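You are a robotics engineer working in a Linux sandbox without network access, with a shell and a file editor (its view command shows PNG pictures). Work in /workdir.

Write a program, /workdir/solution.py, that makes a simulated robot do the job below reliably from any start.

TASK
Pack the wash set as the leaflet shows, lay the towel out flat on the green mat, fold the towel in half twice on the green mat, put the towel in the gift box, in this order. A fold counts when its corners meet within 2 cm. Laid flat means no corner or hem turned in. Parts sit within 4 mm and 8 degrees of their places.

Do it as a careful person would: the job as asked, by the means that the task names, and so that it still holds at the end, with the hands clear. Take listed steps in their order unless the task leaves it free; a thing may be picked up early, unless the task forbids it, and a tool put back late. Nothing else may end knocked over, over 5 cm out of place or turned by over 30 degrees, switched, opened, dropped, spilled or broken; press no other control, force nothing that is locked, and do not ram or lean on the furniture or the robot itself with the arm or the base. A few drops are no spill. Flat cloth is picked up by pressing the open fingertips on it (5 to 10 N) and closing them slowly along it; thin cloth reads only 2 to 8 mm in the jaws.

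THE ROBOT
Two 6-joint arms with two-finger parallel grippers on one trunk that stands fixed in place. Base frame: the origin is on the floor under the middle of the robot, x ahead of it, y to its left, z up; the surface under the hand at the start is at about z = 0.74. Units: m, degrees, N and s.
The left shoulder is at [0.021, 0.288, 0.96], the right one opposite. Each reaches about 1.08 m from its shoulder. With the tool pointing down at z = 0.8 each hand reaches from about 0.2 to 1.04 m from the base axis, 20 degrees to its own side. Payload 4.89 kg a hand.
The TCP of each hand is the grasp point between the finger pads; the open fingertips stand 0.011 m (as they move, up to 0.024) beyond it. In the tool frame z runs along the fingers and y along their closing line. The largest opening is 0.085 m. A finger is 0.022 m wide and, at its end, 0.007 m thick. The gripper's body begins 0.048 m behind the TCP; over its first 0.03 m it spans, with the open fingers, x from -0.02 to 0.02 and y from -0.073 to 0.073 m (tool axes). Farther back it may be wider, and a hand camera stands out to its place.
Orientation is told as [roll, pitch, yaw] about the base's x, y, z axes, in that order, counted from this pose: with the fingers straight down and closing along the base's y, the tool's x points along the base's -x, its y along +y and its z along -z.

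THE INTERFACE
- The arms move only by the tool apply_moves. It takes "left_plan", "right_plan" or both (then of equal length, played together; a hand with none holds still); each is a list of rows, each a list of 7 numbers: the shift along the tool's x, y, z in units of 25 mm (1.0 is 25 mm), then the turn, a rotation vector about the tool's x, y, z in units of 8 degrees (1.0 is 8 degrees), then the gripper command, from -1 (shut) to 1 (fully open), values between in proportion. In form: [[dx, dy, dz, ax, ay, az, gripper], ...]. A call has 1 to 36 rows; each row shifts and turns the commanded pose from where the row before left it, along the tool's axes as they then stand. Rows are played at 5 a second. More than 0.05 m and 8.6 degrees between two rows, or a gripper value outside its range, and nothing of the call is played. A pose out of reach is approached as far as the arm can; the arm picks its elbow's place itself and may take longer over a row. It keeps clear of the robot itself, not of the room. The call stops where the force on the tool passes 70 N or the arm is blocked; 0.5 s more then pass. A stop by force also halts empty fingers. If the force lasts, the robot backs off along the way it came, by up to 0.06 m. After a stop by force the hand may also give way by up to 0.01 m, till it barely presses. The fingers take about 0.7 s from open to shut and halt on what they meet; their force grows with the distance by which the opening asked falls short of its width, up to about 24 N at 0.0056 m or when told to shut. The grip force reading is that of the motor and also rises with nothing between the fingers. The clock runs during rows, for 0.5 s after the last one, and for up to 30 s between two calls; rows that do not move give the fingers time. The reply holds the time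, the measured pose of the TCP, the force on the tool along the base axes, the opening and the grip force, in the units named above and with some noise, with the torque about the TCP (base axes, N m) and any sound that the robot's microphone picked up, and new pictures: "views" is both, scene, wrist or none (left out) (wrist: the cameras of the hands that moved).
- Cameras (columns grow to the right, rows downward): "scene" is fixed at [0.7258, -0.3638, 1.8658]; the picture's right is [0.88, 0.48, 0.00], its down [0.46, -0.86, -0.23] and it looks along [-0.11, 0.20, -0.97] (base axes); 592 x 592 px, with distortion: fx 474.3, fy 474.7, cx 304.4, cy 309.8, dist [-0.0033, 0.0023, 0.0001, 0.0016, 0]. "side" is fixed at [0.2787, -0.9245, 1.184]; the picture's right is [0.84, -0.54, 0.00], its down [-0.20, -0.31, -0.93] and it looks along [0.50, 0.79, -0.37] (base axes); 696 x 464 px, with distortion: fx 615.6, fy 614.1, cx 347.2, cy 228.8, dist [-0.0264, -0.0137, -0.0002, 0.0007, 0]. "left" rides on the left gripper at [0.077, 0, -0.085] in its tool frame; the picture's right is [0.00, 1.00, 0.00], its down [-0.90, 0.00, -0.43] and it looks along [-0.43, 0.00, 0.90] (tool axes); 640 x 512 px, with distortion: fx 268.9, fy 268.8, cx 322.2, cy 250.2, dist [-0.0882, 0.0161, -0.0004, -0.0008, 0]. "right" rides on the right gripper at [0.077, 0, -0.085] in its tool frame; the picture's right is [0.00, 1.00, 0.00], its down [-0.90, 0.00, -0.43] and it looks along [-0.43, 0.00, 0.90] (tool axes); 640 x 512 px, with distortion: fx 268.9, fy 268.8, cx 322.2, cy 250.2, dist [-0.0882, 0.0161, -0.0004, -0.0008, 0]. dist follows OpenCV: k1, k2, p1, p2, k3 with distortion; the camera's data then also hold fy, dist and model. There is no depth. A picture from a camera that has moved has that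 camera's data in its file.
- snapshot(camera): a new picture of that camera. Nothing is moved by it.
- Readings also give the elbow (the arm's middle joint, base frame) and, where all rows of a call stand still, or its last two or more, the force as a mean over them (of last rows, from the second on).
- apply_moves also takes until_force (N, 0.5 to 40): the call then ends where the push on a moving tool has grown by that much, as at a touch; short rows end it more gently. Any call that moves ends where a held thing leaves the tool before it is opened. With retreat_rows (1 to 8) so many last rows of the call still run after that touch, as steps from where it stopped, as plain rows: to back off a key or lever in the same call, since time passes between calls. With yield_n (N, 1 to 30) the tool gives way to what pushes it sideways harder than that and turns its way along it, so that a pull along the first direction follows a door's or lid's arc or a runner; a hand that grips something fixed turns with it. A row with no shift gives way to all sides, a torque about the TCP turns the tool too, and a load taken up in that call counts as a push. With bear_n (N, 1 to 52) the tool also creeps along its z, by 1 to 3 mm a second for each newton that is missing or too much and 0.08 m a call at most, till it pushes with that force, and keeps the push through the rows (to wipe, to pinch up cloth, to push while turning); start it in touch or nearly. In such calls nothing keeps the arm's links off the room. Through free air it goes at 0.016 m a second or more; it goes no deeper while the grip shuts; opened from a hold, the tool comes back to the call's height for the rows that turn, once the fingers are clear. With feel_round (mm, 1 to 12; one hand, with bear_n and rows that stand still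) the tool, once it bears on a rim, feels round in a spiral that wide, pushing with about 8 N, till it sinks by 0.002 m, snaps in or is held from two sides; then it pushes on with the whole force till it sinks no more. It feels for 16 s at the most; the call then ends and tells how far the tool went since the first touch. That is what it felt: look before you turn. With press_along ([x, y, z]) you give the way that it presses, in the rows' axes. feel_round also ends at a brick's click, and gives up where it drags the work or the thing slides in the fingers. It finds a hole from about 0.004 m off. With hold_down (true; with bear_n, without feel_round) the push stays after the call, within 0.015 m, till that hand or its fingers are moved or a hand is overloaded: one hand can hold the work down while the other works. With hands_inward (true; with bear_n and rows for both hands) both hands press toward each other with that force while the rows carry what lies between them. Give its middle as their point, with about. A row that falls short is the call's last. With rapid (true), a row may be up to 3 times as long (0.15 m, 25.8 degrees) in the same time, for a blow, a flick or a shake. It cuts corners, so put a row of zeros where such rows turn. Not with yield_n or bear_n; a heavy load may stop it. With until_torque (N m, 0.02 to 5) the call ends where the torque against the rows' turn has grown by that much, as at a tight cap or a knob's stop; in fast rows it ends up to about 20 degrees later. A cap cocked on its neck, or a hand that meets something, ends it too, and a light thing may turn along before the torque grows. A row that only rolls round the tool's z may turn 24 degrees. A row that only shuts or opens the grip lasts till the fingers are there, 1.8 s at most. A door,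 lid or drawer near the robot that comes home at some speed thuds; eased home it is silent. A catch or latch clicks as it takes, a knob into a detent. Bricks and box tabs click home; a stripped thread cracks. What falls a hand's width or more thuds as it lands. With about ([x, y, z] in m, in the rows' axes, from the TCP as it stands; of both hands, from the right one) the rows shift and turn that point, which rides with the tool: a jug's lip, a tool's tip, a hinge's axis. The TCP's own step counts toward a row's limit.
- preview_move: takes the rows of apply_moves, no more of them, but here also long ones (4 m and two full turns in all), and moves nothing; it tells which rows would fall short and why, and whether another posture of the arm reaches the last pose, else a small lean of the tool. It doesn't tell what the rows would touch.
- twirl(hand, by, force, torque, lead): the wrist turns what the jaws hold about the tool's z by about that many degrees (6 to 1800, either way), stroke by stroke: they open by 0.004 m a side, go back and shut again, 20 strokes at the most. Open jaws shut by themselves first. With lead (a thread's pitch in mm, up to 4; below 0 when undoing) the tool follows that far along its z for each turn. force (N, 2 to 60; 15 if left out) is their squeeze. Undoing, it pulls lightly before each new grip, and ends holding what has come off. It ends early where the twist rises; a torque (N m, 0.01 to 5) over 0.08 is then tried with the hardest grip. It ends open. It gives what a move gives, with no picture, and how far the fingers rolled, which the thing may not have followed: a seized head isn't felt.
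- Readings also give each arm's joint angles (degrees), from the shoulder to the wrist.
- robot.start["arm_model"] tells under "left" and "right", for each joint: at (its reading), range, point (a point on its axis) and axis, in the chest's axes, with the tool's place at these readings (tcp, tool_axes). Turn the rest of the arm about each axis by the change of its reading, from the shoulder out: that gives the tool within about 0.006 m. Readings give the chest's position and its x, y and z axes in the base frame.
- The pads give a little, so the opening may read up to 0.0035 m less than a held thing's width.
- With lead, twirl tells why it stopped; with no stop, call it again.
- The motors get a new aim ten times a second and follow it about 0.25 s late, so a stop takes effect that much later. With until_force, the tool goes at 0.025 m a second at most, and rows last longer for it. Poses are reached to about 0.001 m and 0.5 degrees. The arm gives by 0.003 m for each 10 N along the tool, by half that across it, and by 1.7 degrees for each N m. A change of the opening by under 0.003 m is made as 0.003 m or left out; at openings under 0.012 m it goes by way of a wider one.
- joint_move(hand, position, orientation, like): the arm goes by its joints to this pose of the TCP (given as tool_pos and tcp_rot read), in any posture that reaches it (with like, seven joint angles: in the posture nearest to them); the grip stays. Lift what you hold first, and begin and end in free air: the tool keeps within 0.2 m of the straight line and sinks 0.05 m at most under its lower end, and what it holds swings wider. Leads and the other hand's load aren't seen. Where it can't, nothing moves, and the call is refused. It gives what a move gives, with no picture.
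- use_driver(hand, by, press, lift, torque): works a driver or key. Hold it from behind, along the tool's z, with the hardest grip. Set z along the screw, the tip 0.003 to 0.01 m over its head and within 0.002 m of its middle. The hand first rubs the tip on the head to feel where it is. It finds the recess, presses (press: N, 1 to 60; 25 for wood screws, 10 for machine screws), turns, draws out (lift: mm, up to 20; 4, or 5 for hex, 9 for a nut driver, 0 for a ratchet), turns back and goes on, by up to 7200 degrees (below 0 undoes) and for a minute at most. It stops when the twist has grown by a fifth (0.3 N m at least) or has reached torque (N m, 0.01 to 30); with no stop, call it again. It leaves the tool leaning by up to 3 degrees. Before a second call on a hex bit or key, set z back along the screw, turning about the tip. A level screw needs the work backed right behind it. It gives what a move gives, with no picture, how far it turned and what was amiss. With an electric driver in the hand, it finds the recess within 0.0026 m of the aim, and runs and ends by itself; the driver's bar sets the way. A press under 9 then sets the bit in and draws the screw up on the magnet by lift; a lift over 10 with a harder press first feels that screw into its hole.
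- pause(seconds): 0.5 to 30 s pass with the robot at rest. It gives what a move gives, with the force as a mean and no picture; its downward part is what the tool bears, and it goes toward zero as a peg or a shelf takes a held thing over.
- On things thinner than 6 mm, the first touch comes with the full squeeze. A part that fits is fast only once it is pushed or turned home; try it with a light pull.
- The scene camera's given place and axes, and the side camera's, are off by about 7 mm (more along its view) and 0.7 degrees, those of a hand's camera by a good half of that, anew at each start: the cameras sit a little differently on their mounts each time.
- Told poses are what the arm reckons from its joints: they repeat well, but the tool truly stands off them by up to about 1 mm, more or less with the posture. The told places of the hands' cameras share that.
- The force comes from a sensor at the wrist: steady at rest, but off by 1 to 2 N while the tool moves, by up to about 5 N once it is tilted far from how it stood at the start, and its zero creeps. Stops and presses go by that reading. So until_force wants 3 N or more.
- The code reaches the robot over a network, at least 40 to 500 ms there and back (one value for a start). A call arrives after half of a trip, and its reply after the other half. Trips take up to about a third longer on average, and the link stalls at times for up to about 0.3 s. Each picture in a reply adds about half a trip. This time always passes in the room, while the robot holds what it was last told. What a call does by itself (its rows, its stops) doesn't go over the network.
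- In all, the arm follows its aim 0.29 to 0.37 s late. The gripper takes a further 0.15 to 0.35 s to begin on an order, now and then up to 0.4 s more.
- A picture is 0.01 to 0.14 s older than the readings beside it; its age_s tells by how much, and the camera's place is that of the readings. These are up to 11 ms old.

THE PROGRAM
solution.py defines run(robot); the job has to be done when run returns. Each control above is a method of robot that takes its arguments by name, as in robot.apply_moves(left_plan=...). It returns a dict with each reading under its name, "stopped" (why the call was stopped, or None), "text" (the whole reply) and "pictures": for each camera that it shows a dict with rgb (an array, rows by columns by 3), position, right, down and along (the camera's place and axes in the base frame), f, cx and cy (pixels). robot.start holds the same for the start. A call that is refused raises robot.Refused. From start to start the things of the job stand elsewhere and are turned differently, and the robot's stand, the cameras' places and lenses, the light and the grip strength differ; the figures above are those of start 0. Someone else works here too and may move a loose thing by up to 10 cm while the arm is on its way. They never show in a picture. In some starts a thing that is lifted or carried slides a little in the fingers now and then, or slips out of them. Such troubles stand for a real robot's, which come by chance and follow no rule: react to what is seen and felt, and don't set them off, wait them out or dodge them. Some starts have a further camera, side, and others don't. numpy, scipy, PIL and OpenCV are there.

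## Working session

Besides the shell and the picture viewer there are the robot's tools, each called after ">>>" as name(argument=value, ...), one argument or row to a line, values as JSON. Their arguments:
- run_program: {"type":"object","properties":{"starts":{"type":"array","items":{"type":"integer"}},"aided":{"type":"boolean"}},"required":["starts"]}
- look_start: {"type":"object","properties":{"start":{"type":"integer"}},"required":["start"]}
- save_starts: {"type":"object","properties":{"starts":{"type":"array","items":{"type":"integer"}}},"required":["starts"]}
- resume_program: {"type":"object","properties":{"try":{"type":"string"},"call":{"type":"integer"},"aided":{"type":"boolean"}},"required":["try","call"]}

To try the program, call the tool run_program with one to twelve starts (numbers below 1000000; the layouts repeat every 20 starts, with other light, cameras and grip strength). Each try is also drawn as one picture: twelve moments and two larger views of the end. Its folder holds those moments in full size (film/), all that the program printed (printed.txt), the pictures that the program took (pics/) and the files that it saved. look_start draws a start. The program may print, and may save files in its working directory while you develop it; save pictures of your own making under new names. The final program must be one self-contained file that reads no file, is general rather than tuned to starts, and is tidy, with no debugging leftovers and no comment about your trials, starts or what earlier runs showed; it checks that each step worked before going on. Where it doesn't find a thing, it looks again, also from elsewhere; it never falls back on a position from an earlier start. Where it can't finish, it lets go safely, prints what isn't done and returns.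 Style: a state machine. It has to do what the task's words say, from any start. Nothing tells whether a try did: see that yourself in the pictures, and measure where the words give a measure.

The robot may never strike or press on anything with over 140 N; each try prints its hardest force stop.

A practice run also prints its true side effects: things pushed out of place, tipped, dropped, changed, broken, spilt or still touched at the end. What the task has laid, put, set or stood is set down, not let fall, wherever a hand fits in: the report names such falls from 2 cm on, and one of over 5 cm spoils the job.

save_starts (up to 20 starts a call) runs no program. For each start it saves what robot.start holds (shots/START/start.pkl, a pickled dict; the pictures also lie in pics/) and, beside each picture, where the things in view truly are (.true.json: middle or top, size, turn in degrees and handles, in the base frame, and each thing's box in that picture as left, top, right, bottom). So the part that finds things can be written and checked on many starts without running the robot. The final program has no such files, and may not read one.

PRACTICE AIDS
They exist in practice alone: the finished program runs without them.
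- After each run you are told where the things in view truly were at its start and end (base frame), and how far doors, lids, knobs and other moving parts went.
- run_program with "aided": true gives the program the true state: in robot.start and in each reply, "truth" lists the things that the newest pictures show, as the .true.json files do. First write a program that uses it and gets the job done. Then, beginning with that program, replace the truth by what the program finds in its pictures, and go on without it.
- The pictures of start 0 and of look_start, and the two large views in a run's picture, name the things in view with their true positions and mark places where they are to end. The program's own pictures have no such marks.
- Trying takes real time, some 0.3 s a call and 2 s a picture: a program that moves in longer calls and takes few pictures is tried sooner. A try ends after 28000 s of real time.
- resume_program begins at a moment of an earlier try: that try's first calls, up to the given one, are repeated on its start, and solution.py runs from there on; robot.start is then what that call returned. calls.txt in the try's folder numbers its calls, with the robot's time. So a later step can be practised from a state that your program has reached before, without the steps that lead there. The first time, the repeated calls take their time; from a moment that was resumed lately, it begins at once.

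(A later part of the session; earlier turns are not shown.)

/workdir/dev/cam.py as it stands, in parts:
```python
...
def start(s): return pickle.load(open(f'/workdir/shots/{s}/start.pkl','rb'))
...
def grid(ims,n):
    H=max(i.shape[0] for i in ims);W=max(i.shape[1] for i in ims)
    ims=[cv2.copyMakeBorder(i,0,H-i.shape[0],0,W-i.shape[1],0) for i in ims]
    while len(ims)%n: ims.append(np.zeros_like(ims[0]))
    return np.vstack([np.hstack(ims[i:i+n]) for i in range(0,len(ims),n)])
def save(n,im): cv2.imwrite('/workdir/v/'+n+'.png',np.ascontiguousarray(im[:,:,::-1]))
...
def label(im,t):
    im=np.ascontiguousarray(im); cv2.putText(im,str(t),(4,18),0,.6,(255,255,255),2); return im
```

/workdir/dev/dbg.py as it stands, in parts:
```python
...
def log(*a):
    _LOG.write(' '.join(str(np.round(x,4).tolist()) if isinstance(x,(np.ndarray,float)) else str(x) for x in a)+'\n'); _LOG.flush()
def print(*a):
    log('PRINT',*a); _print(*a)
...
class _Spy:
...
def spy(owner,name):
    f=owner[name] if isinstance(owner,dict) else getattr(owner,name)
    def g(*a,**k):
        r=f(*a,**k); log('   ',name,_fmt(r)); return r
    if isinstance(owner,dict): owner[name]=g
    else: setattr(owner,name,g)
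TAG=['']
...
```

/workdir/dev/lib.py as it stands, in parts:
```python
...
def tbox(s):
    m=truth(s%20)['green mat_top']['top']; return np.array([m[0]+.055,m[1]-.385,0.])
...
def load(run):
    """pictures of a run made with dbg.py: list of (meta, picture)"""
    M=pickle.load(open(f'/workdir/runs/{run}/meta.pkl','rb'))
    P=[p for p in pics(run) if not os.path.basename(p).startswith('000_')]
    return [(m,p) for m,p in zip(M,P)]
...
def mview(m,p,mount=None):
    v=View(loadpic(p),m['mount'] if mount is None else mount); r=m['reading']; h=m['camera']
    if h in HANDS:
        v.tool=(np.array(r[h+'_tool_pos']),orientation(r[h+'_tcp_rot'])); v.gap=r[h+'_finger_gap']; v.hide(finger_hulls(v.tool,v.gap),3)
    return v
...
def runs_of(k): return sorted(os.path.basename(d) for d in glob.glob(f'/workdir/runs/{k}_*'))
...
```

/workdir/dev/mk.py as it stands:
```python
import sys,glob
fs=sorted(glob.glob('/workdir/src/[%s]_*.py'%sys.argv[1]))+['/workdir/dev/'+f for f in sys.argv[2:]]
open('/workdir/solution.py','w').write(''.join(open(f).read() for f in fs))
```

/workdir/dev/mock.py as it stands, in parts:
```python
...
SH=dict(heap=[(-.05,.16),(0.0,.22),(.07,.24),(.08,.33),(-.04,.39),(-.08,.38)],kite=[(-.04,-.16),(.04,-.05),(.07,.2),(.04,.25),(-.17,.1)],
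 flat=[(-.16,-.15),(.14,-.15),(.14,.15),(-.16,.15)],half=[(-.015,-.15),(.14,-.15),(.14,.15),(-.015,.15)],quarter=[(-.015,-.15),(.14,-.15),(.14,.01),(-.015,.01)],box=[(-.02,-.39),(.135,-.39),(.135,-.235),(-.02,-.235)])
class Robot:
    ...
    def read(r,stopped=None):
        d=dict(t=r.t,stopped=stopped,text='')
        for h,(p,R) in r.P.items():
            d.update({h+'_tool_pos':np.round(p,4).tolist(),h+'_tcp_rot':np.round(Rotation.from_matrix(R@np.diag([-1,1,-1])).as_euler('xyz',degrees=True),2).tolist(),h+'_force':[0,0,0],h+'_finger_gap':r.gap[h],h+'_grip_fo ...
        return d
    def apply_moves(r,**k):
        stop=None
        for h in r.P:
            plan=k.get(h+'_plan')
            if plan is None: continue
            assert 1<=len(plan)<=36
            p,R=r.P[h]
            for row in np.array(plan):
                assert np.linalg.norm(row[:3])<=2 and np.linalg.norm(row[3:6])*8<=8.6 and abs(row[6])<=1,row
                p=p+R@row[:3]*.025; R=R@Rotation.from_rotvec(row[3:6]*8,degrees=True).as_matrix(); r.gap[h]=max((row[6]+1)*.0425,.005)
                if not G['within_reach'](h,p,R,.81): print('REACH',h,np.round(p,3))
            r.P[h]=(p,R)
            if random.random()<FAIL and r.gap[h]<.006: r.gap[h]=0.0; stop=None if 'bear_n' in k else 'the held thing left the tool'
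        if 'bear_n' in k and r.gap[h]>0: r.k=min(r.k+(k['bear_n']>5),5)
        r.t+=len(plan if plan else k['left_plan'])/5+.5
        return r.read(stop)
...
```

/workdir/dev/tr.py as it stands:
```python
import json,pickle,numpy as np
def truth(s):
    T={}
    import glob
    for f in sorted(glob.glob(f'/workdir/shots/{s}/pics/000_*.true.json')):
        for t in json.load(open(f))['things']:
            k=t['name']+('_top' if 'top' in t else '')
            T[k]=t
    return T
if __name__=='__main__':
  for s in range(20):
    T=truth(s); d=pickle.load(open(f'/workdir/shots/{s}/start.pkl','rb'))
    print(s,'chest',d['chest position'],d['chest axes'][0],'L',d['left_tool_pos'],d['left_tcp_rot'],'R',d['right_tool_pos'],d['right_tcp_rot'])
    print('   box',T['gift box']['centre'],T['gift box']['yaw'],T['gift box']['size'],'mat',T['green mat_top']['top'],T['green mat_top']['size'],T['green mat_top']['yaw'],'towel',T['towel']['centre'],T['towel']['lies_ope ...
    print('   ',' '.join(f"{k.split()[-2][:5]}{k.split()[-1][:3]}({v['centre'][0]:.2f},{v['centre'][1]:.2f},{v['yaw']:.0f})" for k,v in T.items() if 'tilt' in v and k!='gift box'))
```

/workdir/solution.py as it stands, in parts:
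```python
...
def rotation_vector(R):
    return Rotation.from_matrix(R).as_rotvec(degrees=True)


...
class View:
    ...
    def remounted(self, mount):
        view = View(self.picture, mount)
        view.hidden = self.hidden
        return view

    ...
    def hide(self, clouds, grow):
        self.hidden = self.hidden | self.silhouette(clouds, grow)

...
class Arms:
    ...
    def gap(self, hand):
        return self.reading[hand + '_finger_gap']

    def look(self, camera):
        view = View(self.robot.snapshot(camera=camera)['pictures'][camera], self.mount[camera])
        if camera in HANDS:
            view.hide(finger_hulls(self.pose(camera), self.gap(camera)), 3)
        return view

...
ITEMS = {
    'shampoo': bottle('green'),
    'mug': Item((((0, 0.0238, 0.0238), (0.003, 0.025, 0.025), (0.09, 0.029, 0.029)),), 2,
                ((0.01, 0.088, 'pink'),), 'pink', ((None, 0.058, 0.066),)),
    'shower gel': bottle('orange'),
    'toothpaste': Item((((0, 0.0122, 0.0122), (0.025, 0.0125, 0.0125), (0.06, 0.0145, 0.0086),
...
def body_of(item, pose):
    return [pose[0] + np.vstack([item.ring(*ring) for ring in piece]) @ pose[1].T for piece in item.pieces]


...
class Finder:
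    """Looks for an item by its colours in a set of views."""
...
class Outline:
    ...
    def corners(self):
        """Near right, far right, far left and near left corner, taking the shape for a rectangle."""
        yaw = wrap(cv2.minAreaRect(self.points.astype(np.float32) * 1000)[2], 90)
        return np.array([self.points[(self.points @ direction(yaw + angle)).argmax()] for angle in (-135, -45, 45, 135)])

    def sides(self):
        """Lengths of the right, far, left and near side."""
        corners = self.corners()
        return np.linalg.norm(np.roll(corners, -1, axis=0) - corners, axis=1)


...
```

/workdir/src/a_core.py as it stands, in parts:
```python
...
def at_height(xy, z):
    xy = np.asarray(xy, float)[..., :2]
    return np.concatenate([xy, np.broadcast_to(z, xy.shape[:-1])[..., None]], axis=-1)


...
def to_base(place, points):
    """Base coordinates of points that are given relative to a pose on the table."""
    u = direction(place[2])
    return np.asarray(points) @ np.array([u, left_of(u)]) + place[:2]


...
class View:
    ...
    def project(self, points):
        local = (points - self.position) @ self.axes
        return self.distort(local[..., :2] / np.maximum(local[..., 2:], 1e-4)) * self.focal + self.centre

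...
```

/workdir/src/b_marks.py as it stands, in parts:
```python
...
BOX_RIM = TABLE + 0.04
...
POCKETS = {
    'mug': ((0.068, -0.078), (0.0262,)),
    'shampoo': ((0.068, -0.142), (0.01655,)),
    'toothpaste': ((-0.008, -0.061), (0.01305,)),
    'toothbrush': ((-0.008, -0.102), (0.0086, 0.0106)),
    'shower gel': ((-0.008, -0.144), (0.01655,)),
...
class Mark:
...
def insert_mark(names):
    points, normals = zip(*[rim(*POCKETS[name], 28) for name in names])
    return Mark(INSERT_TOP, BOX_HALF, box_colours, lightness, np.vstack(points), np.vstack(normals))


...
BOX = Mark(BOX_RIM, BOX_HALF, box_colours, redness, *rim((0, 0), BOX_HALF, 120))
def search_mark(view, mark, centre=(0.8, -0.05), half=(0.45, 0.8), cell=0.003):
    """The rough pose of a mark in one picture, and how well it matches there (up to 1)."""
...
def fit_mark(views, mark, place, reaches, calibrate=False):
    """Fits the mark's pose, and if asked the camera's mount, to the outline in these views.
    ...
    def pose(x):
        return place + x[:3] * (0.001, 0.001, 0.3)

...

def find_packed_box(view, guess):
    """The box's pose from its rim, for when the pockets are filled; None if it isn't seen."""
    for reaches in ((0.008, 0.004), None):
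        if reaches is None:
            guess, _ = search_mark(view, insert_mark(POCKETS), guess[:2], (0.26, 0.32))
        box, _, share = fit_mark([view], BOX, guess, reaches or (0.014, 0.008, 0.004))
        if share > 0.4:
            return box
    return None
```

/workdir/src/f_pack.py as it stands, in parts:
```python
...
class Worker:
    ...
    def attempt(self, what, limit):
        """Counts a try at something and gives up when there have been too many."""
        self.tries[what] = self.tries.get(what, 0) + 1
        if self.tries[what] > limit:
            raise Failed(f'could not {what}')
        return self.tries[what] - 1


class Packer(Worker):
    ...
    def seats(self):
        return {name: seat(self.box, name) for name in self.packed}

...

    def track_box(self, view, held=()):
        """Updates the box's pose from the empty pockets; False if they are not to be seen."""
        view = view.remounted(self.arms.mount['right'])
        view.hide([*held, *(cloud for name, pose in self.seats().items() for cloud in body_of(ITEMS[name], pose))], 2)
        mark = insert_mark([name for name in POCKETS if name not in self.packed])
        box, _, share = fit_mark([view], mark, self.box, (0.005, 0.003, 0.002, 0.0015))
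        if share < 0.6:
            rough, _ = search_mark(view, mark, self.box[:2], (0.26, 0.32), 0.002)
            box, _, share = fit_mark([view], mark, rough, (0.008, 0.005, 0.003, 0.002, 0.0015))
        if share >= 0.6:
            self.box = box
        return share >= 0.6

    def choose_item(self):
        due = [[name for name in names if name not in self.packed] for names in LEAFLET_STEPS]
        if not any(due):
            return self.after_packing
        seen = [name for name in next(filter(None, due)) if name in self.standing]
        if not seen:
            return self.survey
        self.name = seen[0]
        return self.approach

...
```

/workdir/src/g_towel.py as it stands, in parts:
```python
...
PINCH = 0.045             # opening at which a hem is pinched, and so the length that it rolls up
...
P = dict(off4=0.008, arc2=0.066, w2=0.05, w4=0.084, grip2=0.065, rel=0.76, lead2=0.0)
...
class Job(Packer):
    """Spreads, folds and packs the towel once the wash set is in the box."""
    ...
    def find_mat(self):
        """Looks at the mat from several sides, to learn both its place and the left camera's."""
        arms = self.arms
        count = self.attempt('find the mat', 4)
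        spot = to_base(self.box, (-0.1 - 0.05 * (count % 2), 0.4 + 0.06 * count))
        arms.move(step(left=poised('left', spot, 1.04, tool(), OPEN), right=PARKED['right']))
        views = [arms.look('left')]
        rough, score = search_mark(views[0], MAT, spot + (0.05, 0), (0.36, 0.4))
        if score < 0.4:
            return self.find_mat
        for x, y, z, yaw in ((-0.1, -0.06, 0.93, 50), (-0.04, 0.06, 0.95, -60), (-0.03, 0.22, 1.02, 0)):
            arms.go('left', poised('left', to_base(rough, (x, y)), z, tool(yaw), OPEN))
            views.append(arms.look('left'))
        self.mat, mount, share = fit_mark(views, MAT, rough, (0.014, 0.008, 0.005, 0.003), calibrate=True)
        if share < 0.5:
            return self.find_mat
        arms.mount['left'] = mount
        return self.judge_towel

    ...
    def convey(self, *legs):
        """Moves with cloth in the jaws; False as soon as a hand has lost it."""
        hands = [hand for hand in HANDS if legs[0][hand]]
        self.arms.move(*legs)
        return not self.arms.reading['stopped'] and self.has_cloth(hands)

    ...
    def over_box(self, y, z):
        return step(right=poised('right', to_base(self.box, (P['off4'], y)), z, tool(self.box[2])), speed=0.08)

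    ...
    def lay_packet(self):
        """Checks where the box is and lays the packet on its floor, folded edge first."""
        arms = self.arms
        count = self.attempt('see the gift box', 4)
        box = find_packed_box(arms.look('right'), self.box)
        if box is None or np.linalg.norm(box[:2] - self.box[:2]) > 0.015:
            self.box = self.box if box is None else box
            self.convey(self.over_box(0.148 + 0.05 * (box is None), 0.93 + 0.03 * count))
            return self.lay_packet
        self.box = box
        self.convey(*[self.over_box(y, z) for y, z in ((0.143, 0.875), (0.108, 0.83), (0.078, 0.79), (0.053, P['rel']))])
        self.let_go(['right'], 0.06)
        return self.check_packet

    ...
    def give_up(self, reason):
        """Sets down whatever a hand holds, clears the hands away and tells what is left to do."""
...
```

```bash
cd /workdir; cat > dev/t22.py <<'EOF'
from lib import *
rows=[]
for r in runs_of('012')+runs_of('010')+runs_of('014')[:6]:
    L=[(m,p) for m,p in load(r) if m['camera']=='right' and ('pack_towel' in m['tag'] or 'trial' in m['tag'] and ':' not in m['tag'] or m['tag'].startswith(('check_seat soap','carry soap')))]
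    if not L: continue
    s=int(r.split('start')[1])
    for m,p in L[-2:]:
        v=mview(m,p); t=m['truth'].get('gift box'); tb=np.array([*t['centre'][:2],0]) if t else tbox(s)
        out=[]
        for off in ((0,0,0),(.06,-.05,0)):
            b=find_packed_box(v,tb+off); out.append(None if b is None else np.round((b-tb)*(1000,1000,1),1).tolist())
        sh=fit_mark([v],BOX,tb,(.008,.004))[2]; sh2=fit_mark([v],BOX,tb+(.03,.02,0),(.008,.004))[2]; sh3=fit_mark([v],BOX,tb+(.0,.05,0),(.008,.004))[2]
        print(r,m['tag'],out,round(sh,2),round(sh2,2),round(sh3,2))
        im=v.rgb.copy()
        for q in v.project(at_height(to_base(tb,BOX.points),BOX_RIM)): cv2.circle(im,tuple(int(x) for x in np.clip(q,-999,999)),1,(255,0,0))
        rows.append(label(cv2.resize(im,(320,256)),r))
save('a',grid(rows[:20],5))
EOF
cd dev; python3 t22.py
```

```text
012_start10 Tpack_towel:pinched [None, None] 0.0 0.0 0.0
012_start10 Tpack_towel [[-3.0, -2.0, 0.2], [-3.0, -2.0, 0.2]] 0.99 0.0 0.47
012_start14 Tpack_towel:pinched [None, None] 0.0 0.56 0.0
012_start14 Tpack_towel [[-1.2, 3.1, 0.2], [-1.2, 3.1, 0.2]] 1.0 0.04 0.47
012_start17 Tpack_towel:pinched [None, None] 0.0 0.17 0.0
012_start17 Tpack_towel [[-2.3, 1.2, 0.3], [3.3, -8.2, 0.3]] 0.52 0.04 0.22
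012_start4 Tpack_towel:pinched [None, None] 0.0 0.0 0.79
012_start4 Tpack_towel [[2.0, 3.3, 0.1], [2.0, 3.4, 0.1]] 0.52 0.04 0.24
012_start7 Tpack_towel:pinched [None, None] 0.0 0.0 0.0
012_start7 Tpack_towel [[3.0, -1.4, -0.1], [3.0, -8.2, -0.1]] 0.53 0.04 0.24
012_start8 Tpack_towel:pinched [None, None] 0.0 0.0 0.0
012_start8 Tpack_towel [[4.0, 5.1, -0.3], [8.5, 5.0, -0.1]] 0.47 0.05 0.22
012_start9 Tpack_towel:pinched [None, None] 0.0 0.0 0.0
012_start9 Tpack_towel [[-2.5, 1.0, 0.2], [-2.6, 10.1, 0.4]] 0.53 0.29 0.3
010_start46 carry soap [None, None] 0.22 0.0 0.21
010_start46 check_seat soap [[-7.2, 1.1, 0.2], [-7.2, 1.1, 0.2]] 0.47 0.01 0.21
010_start58 carry soap [[-7.0, -0.2, -0.0], None] 0.5 0.01 0.25
010_start58 check_seat soap [[-1.4, -0.4, -0.1], [-6.5, -0.2, -0.0]] 0.5 0.0 0.23
014_start10 Ttrial w0.084 dx0.02 rel7 [[-2.6, -1.9, 0.8], [-2.6, -1.9, 0.8]] 1.0 0.04 0.47
014_start10 Ttrial w0.065 dx0.02 rel7 [[-2.7, -1.8, 0.8], [-2.8, -1.8, 0.8]] 0.99 0.04 0.47
014_start14 Ttrial w0.065 dx0.02 rel3 [[-1.1, 3.1, 0.2], [-1.1, 3.1, 0.2]] 1.0 0.05 0.47
014_start14 Ttrial w0.084 dx0 rel7 [[-1.2, 2.8, 0.2], [-1.2, 2.8, 0.2]] 1.0 0.05 0.47
014_start15 Ttrial w0.084 dx0.02 rel3 [[-3.3, -5.5, -0.1], [-3.3, -5.5, -0.1]] 0.71 0.0 0.45
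014_start15 Ttrial w0.065 dx0 rel7 [[-3.1, -5.6, -0.2], [-3.1, -3.9, -0.2]] 0.72 0.0 0.45
014_start17 Ttrial w0.084 dx0 rel0 [[-2.3, 0.7, 0.3], [-2.2, -8.2, 0.3]] 0.53 0.04 0.25
014_start17 Ttrial w0.084 dx0 rel7 [[-2.5, 0.9, 0.2], [-2.4, -8.4, 0.3]] 0.53 0.04 0.25
014_start18 Ttrial w0.084 dx0.02 rel0 [[-4.7, -2.0, 0.1], [-4.7, -2.0, 0.2]] 0.71 0.0 0.25
014_start18 Ttrial w0.065 dx0 rel0 [[-4.5, -2.0, 0.1], [-4.5, -2.0, 0.1]] 0.71 0.0 0.24
014_start20 Ttrial w0.084 dx0.02 rel7 [[5.4, -0.2, -0.1], [5.4, -0.3, -0.1]] 0.54 0.04 0.22
014_start20 Ttrial w0.084 dx0.02 rel0 [[5.2, -0.2, -0.0], [5.2, -0.2, -0.0]] 0.53 0.04 0.22
```

View /workdir/v/a.png

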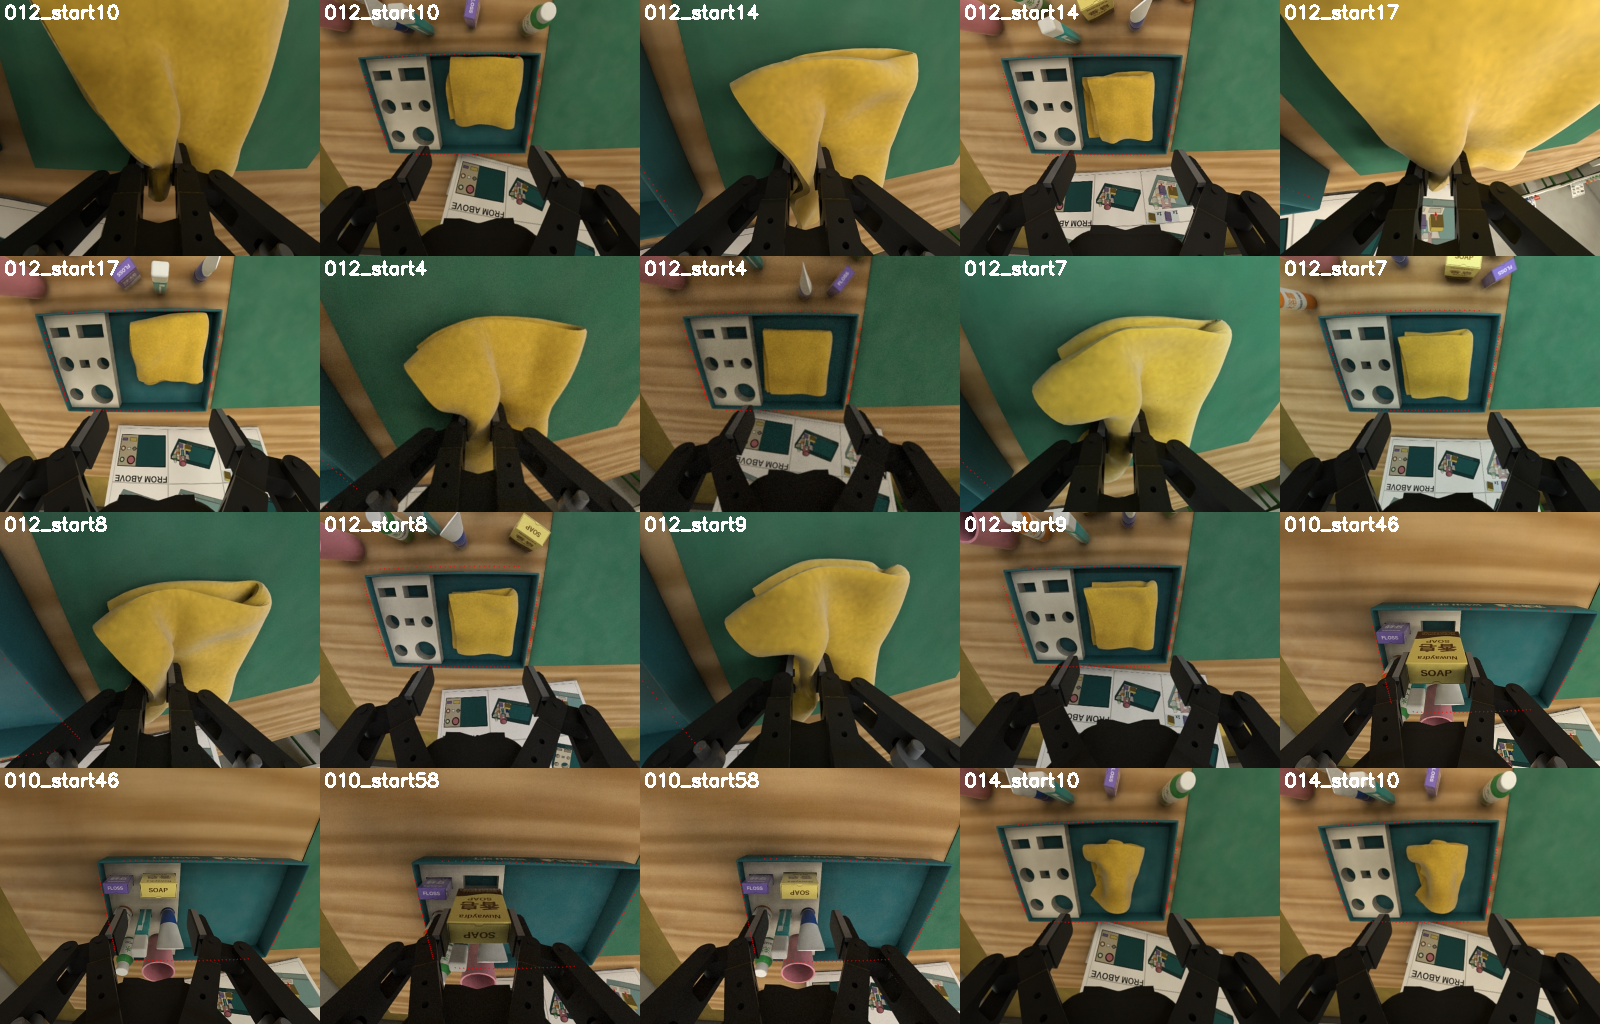

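```bash
cd /workdir; python3 - <<'EOF'
p='/workdir/src/b_marks.py'; s=open(p).read()
s=s[:s.index('def find_packed_box')]
open(p,'w').write(s)
p='/workdir/src/f_pack.py'; s=open(p).read()
a=s.index('    def track_box'); b=s.index('    def choose_item')
s=s[:a]+'''    def track_box(self, view, held=()):
        """Updates the box's pose from the empty pockets, or else from its rim; False if it isn't seen."""
        view = view.remounted(self.arms.mount['right'])
        view.hide([*held, *(cloud for name, pose in self.seats().items() for cloud in body_of(ITEMS[name], pose))], 2)
        empty = [name for name in POCKETS if name not in self.packed]
        mark = insert_mark(empty) if empty else BOX
        reaches = np.array([0.008, 0.005, 0.003, 0.002, 0.0015]) * (1 if empty else 2.5)
        box, _, share = fit_mark([view], mark, self.box, reaches[1:])
        if share < 0.6:
            rough, _ = search_mark(view, mark, self.box[:2], (0.26, 0.32), 0.002)
            box, _, share = fit_mark([view], mark, rough, reaches)
        if share >= 0.6:
            self.box = box
        return share >= 0.6

'''+s[b:]
open(p,'w').write(s)
p='/workdir/src/g_towel.py'; s=open(p).read()
a=s.index('        arms = self.arms\n        count = self.attempt(\'see the gift box\''); b=s.index("        self.convey(*[self.over_box(y, z)")
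s=s[:a]+'''        count, before = self.attempt('reach the gift box with the towel', 8), self.box
        hanging = self.arms.pose('right')[0] + np.array(list(itertools.product((-0.08, 0.08), (-0.03, 0.03), (0, -0.13))))
        seen = self.track_box(self.arms.look('right'), [hanging])
        if np.linalg.norm(self.box[:2] - before[:2]) > 0.015 or not seen and count < 2:
            self.convey(self.over_box(0.148, 0.92 if seen else 0.96 + 0.04 * count))
            return self.lay_packet
'''+s[b:]
open(p,'w').write(s)
EOF
cat > dev/full.py <<'EOF'
for _n in ('fit_mark','search_mark','plan_grasp'): spy(globals(),_n)
spy(Finder,'standing'); spy(Outline,'agrees'); spy(Outline,'folds'); spy(Packer,'track_box')
_rf=Finder.refine
def _rf2(s,pose,reach):
    r=_rf(s,pose,reach)
    if TAG[0].split()[0] in('approach','check_seat'): log('    refine',s.item.bands[0][2],(r[0][0]-pose[0])*1000,r[1])
    return r
Finder.refine=_rf2
_fi=fit_item
def fit_item(*a,**k):
    r=_fi(*a,**k)
    if TAG[0].startswith('carry'): log('    held',np.round(r[0][0]*1000,1),np.round(rotation_vector(r[0][1]),1),r[1])
    return r
_ft=find_towel
def find_towel(*a):
    o=_ft(*a)
    if o: log('    outline',round(o.area/0.09,3),o.sides(),o.corners())
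    return o
_pn=Job.pinch
def _pn2(s,holds,*a):
    r=_pn(s,holds,*a); log('    PINCH',r,[s.arms.gap(h) for h in holds]); return r
Job.pinch=_pn2
def run(robot):
    j=Job(_Spy(robot)); state=j.find_box; seq=[]; last=''
    if 'variant' in globals(): P.update(variant()); log('PARAM',P)
    try:
        if 'begin' in globals(): state=begin(j,robot)
        while state:
            n=state.__name__
            if n!='judge_towel': last=n
            TAG[0]='T'+last if len(j.packed)==7 or j.mat is not None else n+' '+str(j.name)
            log('STATE',n,j.name); seq.append(n); state=state()
    except (Failed,robot.Refused) as e: j.give_up(e)
    from collections import Counter
    usual=dict(find_box=1,calibrate=1,survey=1,choose_item=8,approach=7,take=7,carry=7,insert=7,set_down=7,check_seat=7)
    print(' '.join(f'{k}*{v}' for k,v in Counter(seq).items() if v!=usual.get(k,1) and k!='judge_towel'))
EOF
cat > dev/tow.py <<'EOF'
def begin(j,robot):
    T=robot.start['truth']; T=T['things'] if isinstance(T,dict) else T
    m=[t for t in T if t['name']=='green mat'][0]['top']; j.box=np.array([m[0]+.055,m[1]-.385,0.]); j.packed=list(ITEMS)
    return j.after_packing
EOF
cat > dev/v5.py <<'EOF'
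_rng=np.random.default_rng(int(_time.time()*1e6)%2**31)
c=lambda *a:a[_rng.integers(len(a))]
def variant(): return dict(arc2=c(.06,.068),w2=c(.045,.055),off4=c(.008,.02),rel=c(.76,.772))
EOF
python3 dev/mk.py a-g dbg.py full.py tow.py v5.py; python3 dev/mock.py 0; tail -30 /tmp/mock/log.txt | cut -c1-200; python3 -m pyflakes solution.py | head
```

```text
Stopped: could not slide the towel nearer. Not done: fold the towel twice, put the towel in the gift box.
draw_near*6
t 118.29999999999995
STATE judge_towel None
  [look_at_towel] t=94.6/5 l p=[0.7601, 0.155, 1.0512] r=[-0.0, 0.0, -0.0] F=[0, 0, 0] gap=0.085 gf=0 r p=[0.5302, -0.2551, 1.0] r=[-0.0, 0.0, 45.0] F=[0, 0, 0] gap=0.085 gf=0 
   towel [[0.755, -0.045, 0.745], [0.91, -0.045, 0.745], [0.91, 0.255, 0.745], [0.755, 0.255, 0.745]] 1
  look 16 left Tdraw_near
    outline 0.501 [0.1509, 0.2934, 0.1501, 0.2926] [[0.755, -0.0408], [0.9058, -0.0402], [0.9049, 0.2532], [0.7548, 0.2518]]
    folds 1
STATE draw_near None
  [draw_near] t=97.7/5 l p=[0.7899, 0.2055, 0.7802] r=[-0.0, 0.0, -0.0] F=[0, 0, 0] gap=0.005 gf=0 r p=[0.79, 0.0055, 0.7802] r=[-0.0, 0.0, 0.0] F=[0, 0, 0] gap=0.005 gf=0 
  [draw_near] t=101.8/5 l p=[0.655, 0.205, 0.7802] r=[-0.0, 0.0, -0.0] F=[0, 0, 0] gap=0.005 gf=0 r p=[0.6551, 0.0049, 0.7803] r=[-0.0, 0.0, 0.0] F=[0, 0, 0] gap=0.005 gf=0 
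  [draw_near] t=102.9/5 l p=[0.655, 0.205, 0.8502] r=[-0.0, 0.0, -0.0] F=[0, 0, 0] gap=0.005 gf=0 r p=[0.6551, 0.0049, 0.8503] r=[-0.0, 0.0, 0.0] F=[0, 0, 0] gap=0.005 gf=0 
STATE judge_towel None
  [look_at_towel] t=104.8/5 l p=[0.7601, 0.155, 1.0512] r=[-0.0, 0.0, -0.0] F=[0, 0, 0] gap=0.085 gf=0 r p=[0.5302, -0.2551, 1.0] r=[-0.0, 0.0, 45.0] F=[0, 0, 0] gap=0.085 gf=0 
   towel [[0.755, -0.045, 0.745], [0.91, -0.045, 0.745], [0.91, 0.255, 0.745], [0.755, 0.255, 0.745]] 1
  look 17 left Tdraw_near
    outline 0.501 [0.1508, 0.2917, 0.1499, 0.2939] [[0.7557, -0.0414], [0.9065, -0.0393], [0.9054, 0.2524], [0.7554, 0.2524]]
    folds 1
STATE draw_near None
  [draw_near] t=107.9/5 l p=[0.7905, 0.2055, 0.7802] r=[-0.0, 0.0, -0.0] F=[0, 0, 0] gap=0.005 gf=0 r p=[0.7907, 0.0055, 0.7802] r=[-0.0, 0.0, 0.0] F=[0, 0, 0] gap=0.005 gf=0 
  [draw_near] t=112.0/5 l p=[0.655, 0.2049, 0.7803] r=[-0.0, 0.0, -0.0] F=[0, 0, 0] gap=0.005 gf=0 r p=[0.6551, 0.005, 0.7802] r=[-0.0, 0.0, 0.0] F=[0, 0, 0] gap=0.005 gf=0 
  [draw_near] t=113.1/5 l p=[0.655, 0.2049, 0.8503] r=[-0.0, 0.0, -0.0] F=[0, 0, 0] gap=0.005 gf=0 r p=[0.6551, 0.005, 0.8502] r=[-0.0, 0.0, 0.0] F=[0, 0, 0] gap=0.005 gf=0 
STATE judge_towel None
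  [look_at_towel] t=115.0/5 l p=[0.76, 0.155, 1.0511] r=[-0.0, 0.0, -0.0] F=[0, 0, 0] gap=0.085 gf=0 r p=[0.5302, -0.2551, 1.0] r=[-0.0, 0.0, 45.0] F=[0, 0, 0] gap=0.085 gf=0 
   towel [[0.755, -0.045, 0.745], [0.91, -0.045, 0.745], [0.91, 0.255, 0.745], [0.755, 0.255, 0.745]] 1
  look 18 left Tdraw_near
    outline 0.5 [0.1494, 0.2932, 0.1499, 0.2939] [[0.7557, -0.0414], [0.9051, -0.0408], [0.9054, 0.2524], [0.7555, 0.2524]]
    folds 1
STATE draw_near None
PRINT Stopped: could not slide the towel nearer. Not done: fold the towel twice, put the towel in the gift box.
  [withdraw] t=118.3/6 l p=[0.42, 0.5501, 1.08] r=[-0.0, 0.0, -0.0] F=[0, 0, 0] gap=0.085 gf=0 r p=[0.42, -0.55, 1.08] r=[-0.0, 0.0, 0.0] F=[0, 0, 0] gap=0.085 gf=0 
PRINT draw_near*6
python3.13: No module named pyflakes
```

```bash
cd /workdir; python3 - <<'EOF'
p='/workdir/dev/mock.py'; s=open(p).read()
s=s.replace("        r.t+=len(plan","        if k.get('bear_n')==3.5:\n            for n in('half','quarter'): SH[n]=[(x-.135,y) for x,y in SH[n]]\n        r.t+=len(plan")
open(p,'w').write(s)
EOF
python3 dev/mock.py 0; python3 dev/mock.py 6; python3 dev/mock.py 3 0.1 1;  python3 dev/mock.py 3 0.15 2; python3 dev/mk.py a-g dbg.py full.py v5.py
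```

```text
lay_packet*3
t 120.39999999999995
lay_packet*3
t 120.59999999999997
REACH left [ 0.762 -0.172  0.863]
REACH left [ 0.776 -0.182  0.836]
REACH left [ 0.776 -0.182  0.82 ]
REACH left [ 0.776 -0.182  0.804]
REACH left [ 0.776 -0.182  0.787]
REACH left [ 0.776 -0.182  0.771]
REACH left [ 0.776 -0.182  0.771]
REACH left [ 0.776 -0.182  0.771]
REACH left [ 0.776 -0.182  0.771]
REACH left [ 0.776 -0.182  0.771]
REACH left [ 0.776 -0.182  0.771]
REACH left [ 0.776 -0.182  0.771]
REACH left [ 0.776 -0.182  0.771]
REACH left [ 0.776 -0.182  0.771]
REACH left [ 0.776 -0.182  0.771]
REACH left [ 0.776 -0.182  0.771]
REACH left [ 0.776 -0.182  0.771]
REACH left [ 0.776 -0.182  0.771]
REACH left [ 0.776 -0.182  0.771]
REACH left [ 0.776 -0.182  0.771]
REACH left [ 0.776 -0.182  0.771]
REACH left [ 0.776 -0.182  0.771]
REACH left [ 0.778 -0.179  0.793]
REACH left [ 0.779 -0.177  0.815]
REACH left [ 0.762 -0.172  0.863]
REACH left [ 0.776 -0.182  0.836]
REACH left [ 0.776 -0.182  0.82 ]
REACH left [ 0.776 -0.182  0.804]
REACH left [ 0.776 -0.182  0.787]
REACH left [ 0.776 -0.182  0.771]
REACH left [ 0.776 -0.182  0.771]
REACH left [ 0.776 -0.182  0.771]
REACH left [ 0.776 -0.182  0.771]
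REACH left [ 0.776 -0.182  0.771]
REACH left [ 0.776 -0.182  0.771]
REACH left [ 0.776 -0.182  0.771]
REACH left [ 0.776 -0.182  0.771]
REACH left [ 0.776 -0.182  0.771]
REACH left [ 0.776 -0.182  0.771]
REACH left [ 0.776 -0.182  0.771]
REACH left [ 0.776 -0.182  0.771]
REACH left [ 0.776 -0.182  0.771]
REACH left [ 0.776 -0.182  0.771]
REACH left [ 0.776 -0.182  0.771]
REACH left [ 0.776 -0.182  0.771]
REACH left [ 0.776 -0.182  0.771]
REACH left [ 0.778 -0.179  0.793]
REACH left [ 0.779 -0.177  0.815]
REACH left [ 0.762 -0.172  0.863]
REACH left [ 0.776 -0.182  0.836]
REACH left [ 0.776 -0.182  0.82 ]
REACH left [ 0.776 -0.182  0.804]
REACH left [ 0.776 -0.182  0.787]
REACH left [ 0.776 -0.182  0.771]
REACH left [ 0.776 -0.182  0.771]
REACH left [ 0.776 -0.182  0.771]
REACH left [ 0.776 -0.182  0.771]
REACH left [ 0.776 -0.182  0.771]
REACH left [ 0.776 -0.182  0.771]
REACH left [ 0.776 -0.182  0.771]
REACH left [ 0.776 -0.182  0.771]
REACH left [ 0.776 -0.182  0.771]
REACH left [ 0.776 -0.182  0.771]
REACH left [ 0.776 -0.182  0.771]
REACH left [ 0.776 -0.182  0.771]
REACH left [ 0.776 -0.182  0.771]
REACH left [ 0.776 -0.182  0.771]
REACH left [ 0.776 -0.182  0.771]
REACH left [ 0.776 -0.182  0.771]
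REACH left [ 0.776 -0.182  0.771]
REACH left [ 0.778 -0.179  0.793]
REACH left [ 0.779 -0.177  0.815]
REACH left [ 0.78  -0.174  0.837]
REACH left [ 0.762 -0.172  0.863]
REACH left [ 0.776 -0.182  0.836]
REACH left [ 0.776 -0.182  0.82 ]
REACH left [ 0.776 -0.182  0.804]
REACH left [ 0.776 -0.182  0.787]
REACH left [ 0.776 -0.182  0.771]
REACH left [ 0.776 -0.182  0.771]
REACH left [ 0.776 -0.182  0.771]
REACH left [ 0.776 -0.182  0.771]
REACH left [ 0.776 -0.182  0.771]
REACH left [ 0.776 -0.182  0.771]
REACH left [ 0.776 -0.182  0.771]
REACH left [ 0.776 -0.182  0.771]
REACH left [ 0.776 -0.182  0.771]
REACH left [ 0.776 -0.182  0.771]
REACH left [ 0.776 -0.182  0.771]
REACH left [ 0.776 -0.182  0.771]
REACH left [ 0.776 -0.182  0.771]
REACH left [ 0.776 -0.182  0.771]
REACH left [ 0.776 -0.182  0.771]
REACH left [ 0.776 -0.182  0.771]
REACH left [ 0.776 -0.182  0.771]
REACH left [ 0.778 -0.179  0.793]
REACH left [ 0.779 -0.177  0.815]
REACH left [ 0.762 -0.172  0.863]
REACH left [ 0.776 -0.182  0.836]
REACH left [ 0.776 -0.182  0.82 ]
REACH left [ 0.776 -0.182  0.804]
REACH left [ 0.776 -0.182  0.787]
REACH left [ 0.776 -0.182  0.771]
REACH left [ 0.776 -0.182  0.771]
REACH left [ 0.776 -0.182  0.771]
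REACH left [ 0.776 -0.182  0.771]
REACH left [ 0.776 -0.182  0.771]
REACH left [ 0.776 -0.182  0.771]
REACH left [ 0.776 -0.182  0.771]
REACH left [ 0.776 -0.182  0.771]
REACH left [ 0.776 -0.182  0.771]
REACH left [ 0.776 -0.182  0.771]
REACH left [ 0.776 -0.182  0.771]
REACH left [ 0.776 -0.182  0.771]
REACH left [ 0.776 -0.182  0.771]
REACH left [ 0.776 -0.182  0.771]
REACH left [ 0.776 -0.182  0.771]
REACH left [ 0.776 -0.182  0.771]
REACH left [ 0.776 -0.182  0.771]
REACH left [ 0.778 -0.179  0.793]
REACH left [ 0.779 -0.177  0.815]
REACH left [ 0.78  -0.174  0.837]
REACH left [ 0.762 -0.172  0.863]
REACH left [ 0.776 -0.182  0.836]
REACH left [ 0.776 -0.182  0.82 ]
REACH left [ 0.776 -0.182  0.804]
REACH left [ 0.776 -0.182  0.787]
REACH left [ 0.776 -0.182  0.771]
REACH left [ 0.776 -0.182  0.771]
REACH left [ 0.776 -0.182  0.771]
REACH left [ 0.776 -0.182  0.771]
REACH left [ 0.776 -0.182  0.771]
REACH left [ 0.776 -0.182  0.771]
REACH left [ 0.776 -0.182  0.771]
REACH left [ 0.776 -0.182  0.771]
REACH left [ 0.776 -0.182  0.771]
REACH left [ 0.776 -0.182  0.771]
REACH left [ 0.776 -0.182  0.771]
REACH left [ 0.776 -0.182  0.771]
REACH left [ 0.776 -0.182  0.771]
REACH left [ 0.776 -0.182  0.771]
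REACH left [ 0.776 -0.182  0.771]
REACH left [ 0.776 -0.182  0.771]
REACH left [ 0.776 -0.182  0.771]
REACH left [ 0.778 -0.179  0.793]
REACH left [ 0.779 -0.177  0.815]
REACH left [ 0.78  -0.174  0.837]
Stopped: could not pull the towel open. Not done: lay the towel flat, fold the towel twice, put the towel in the gift box.
drag*9 spread*2
t 263.5999999999999
lay_packet*3
t 121.69999999999995
```

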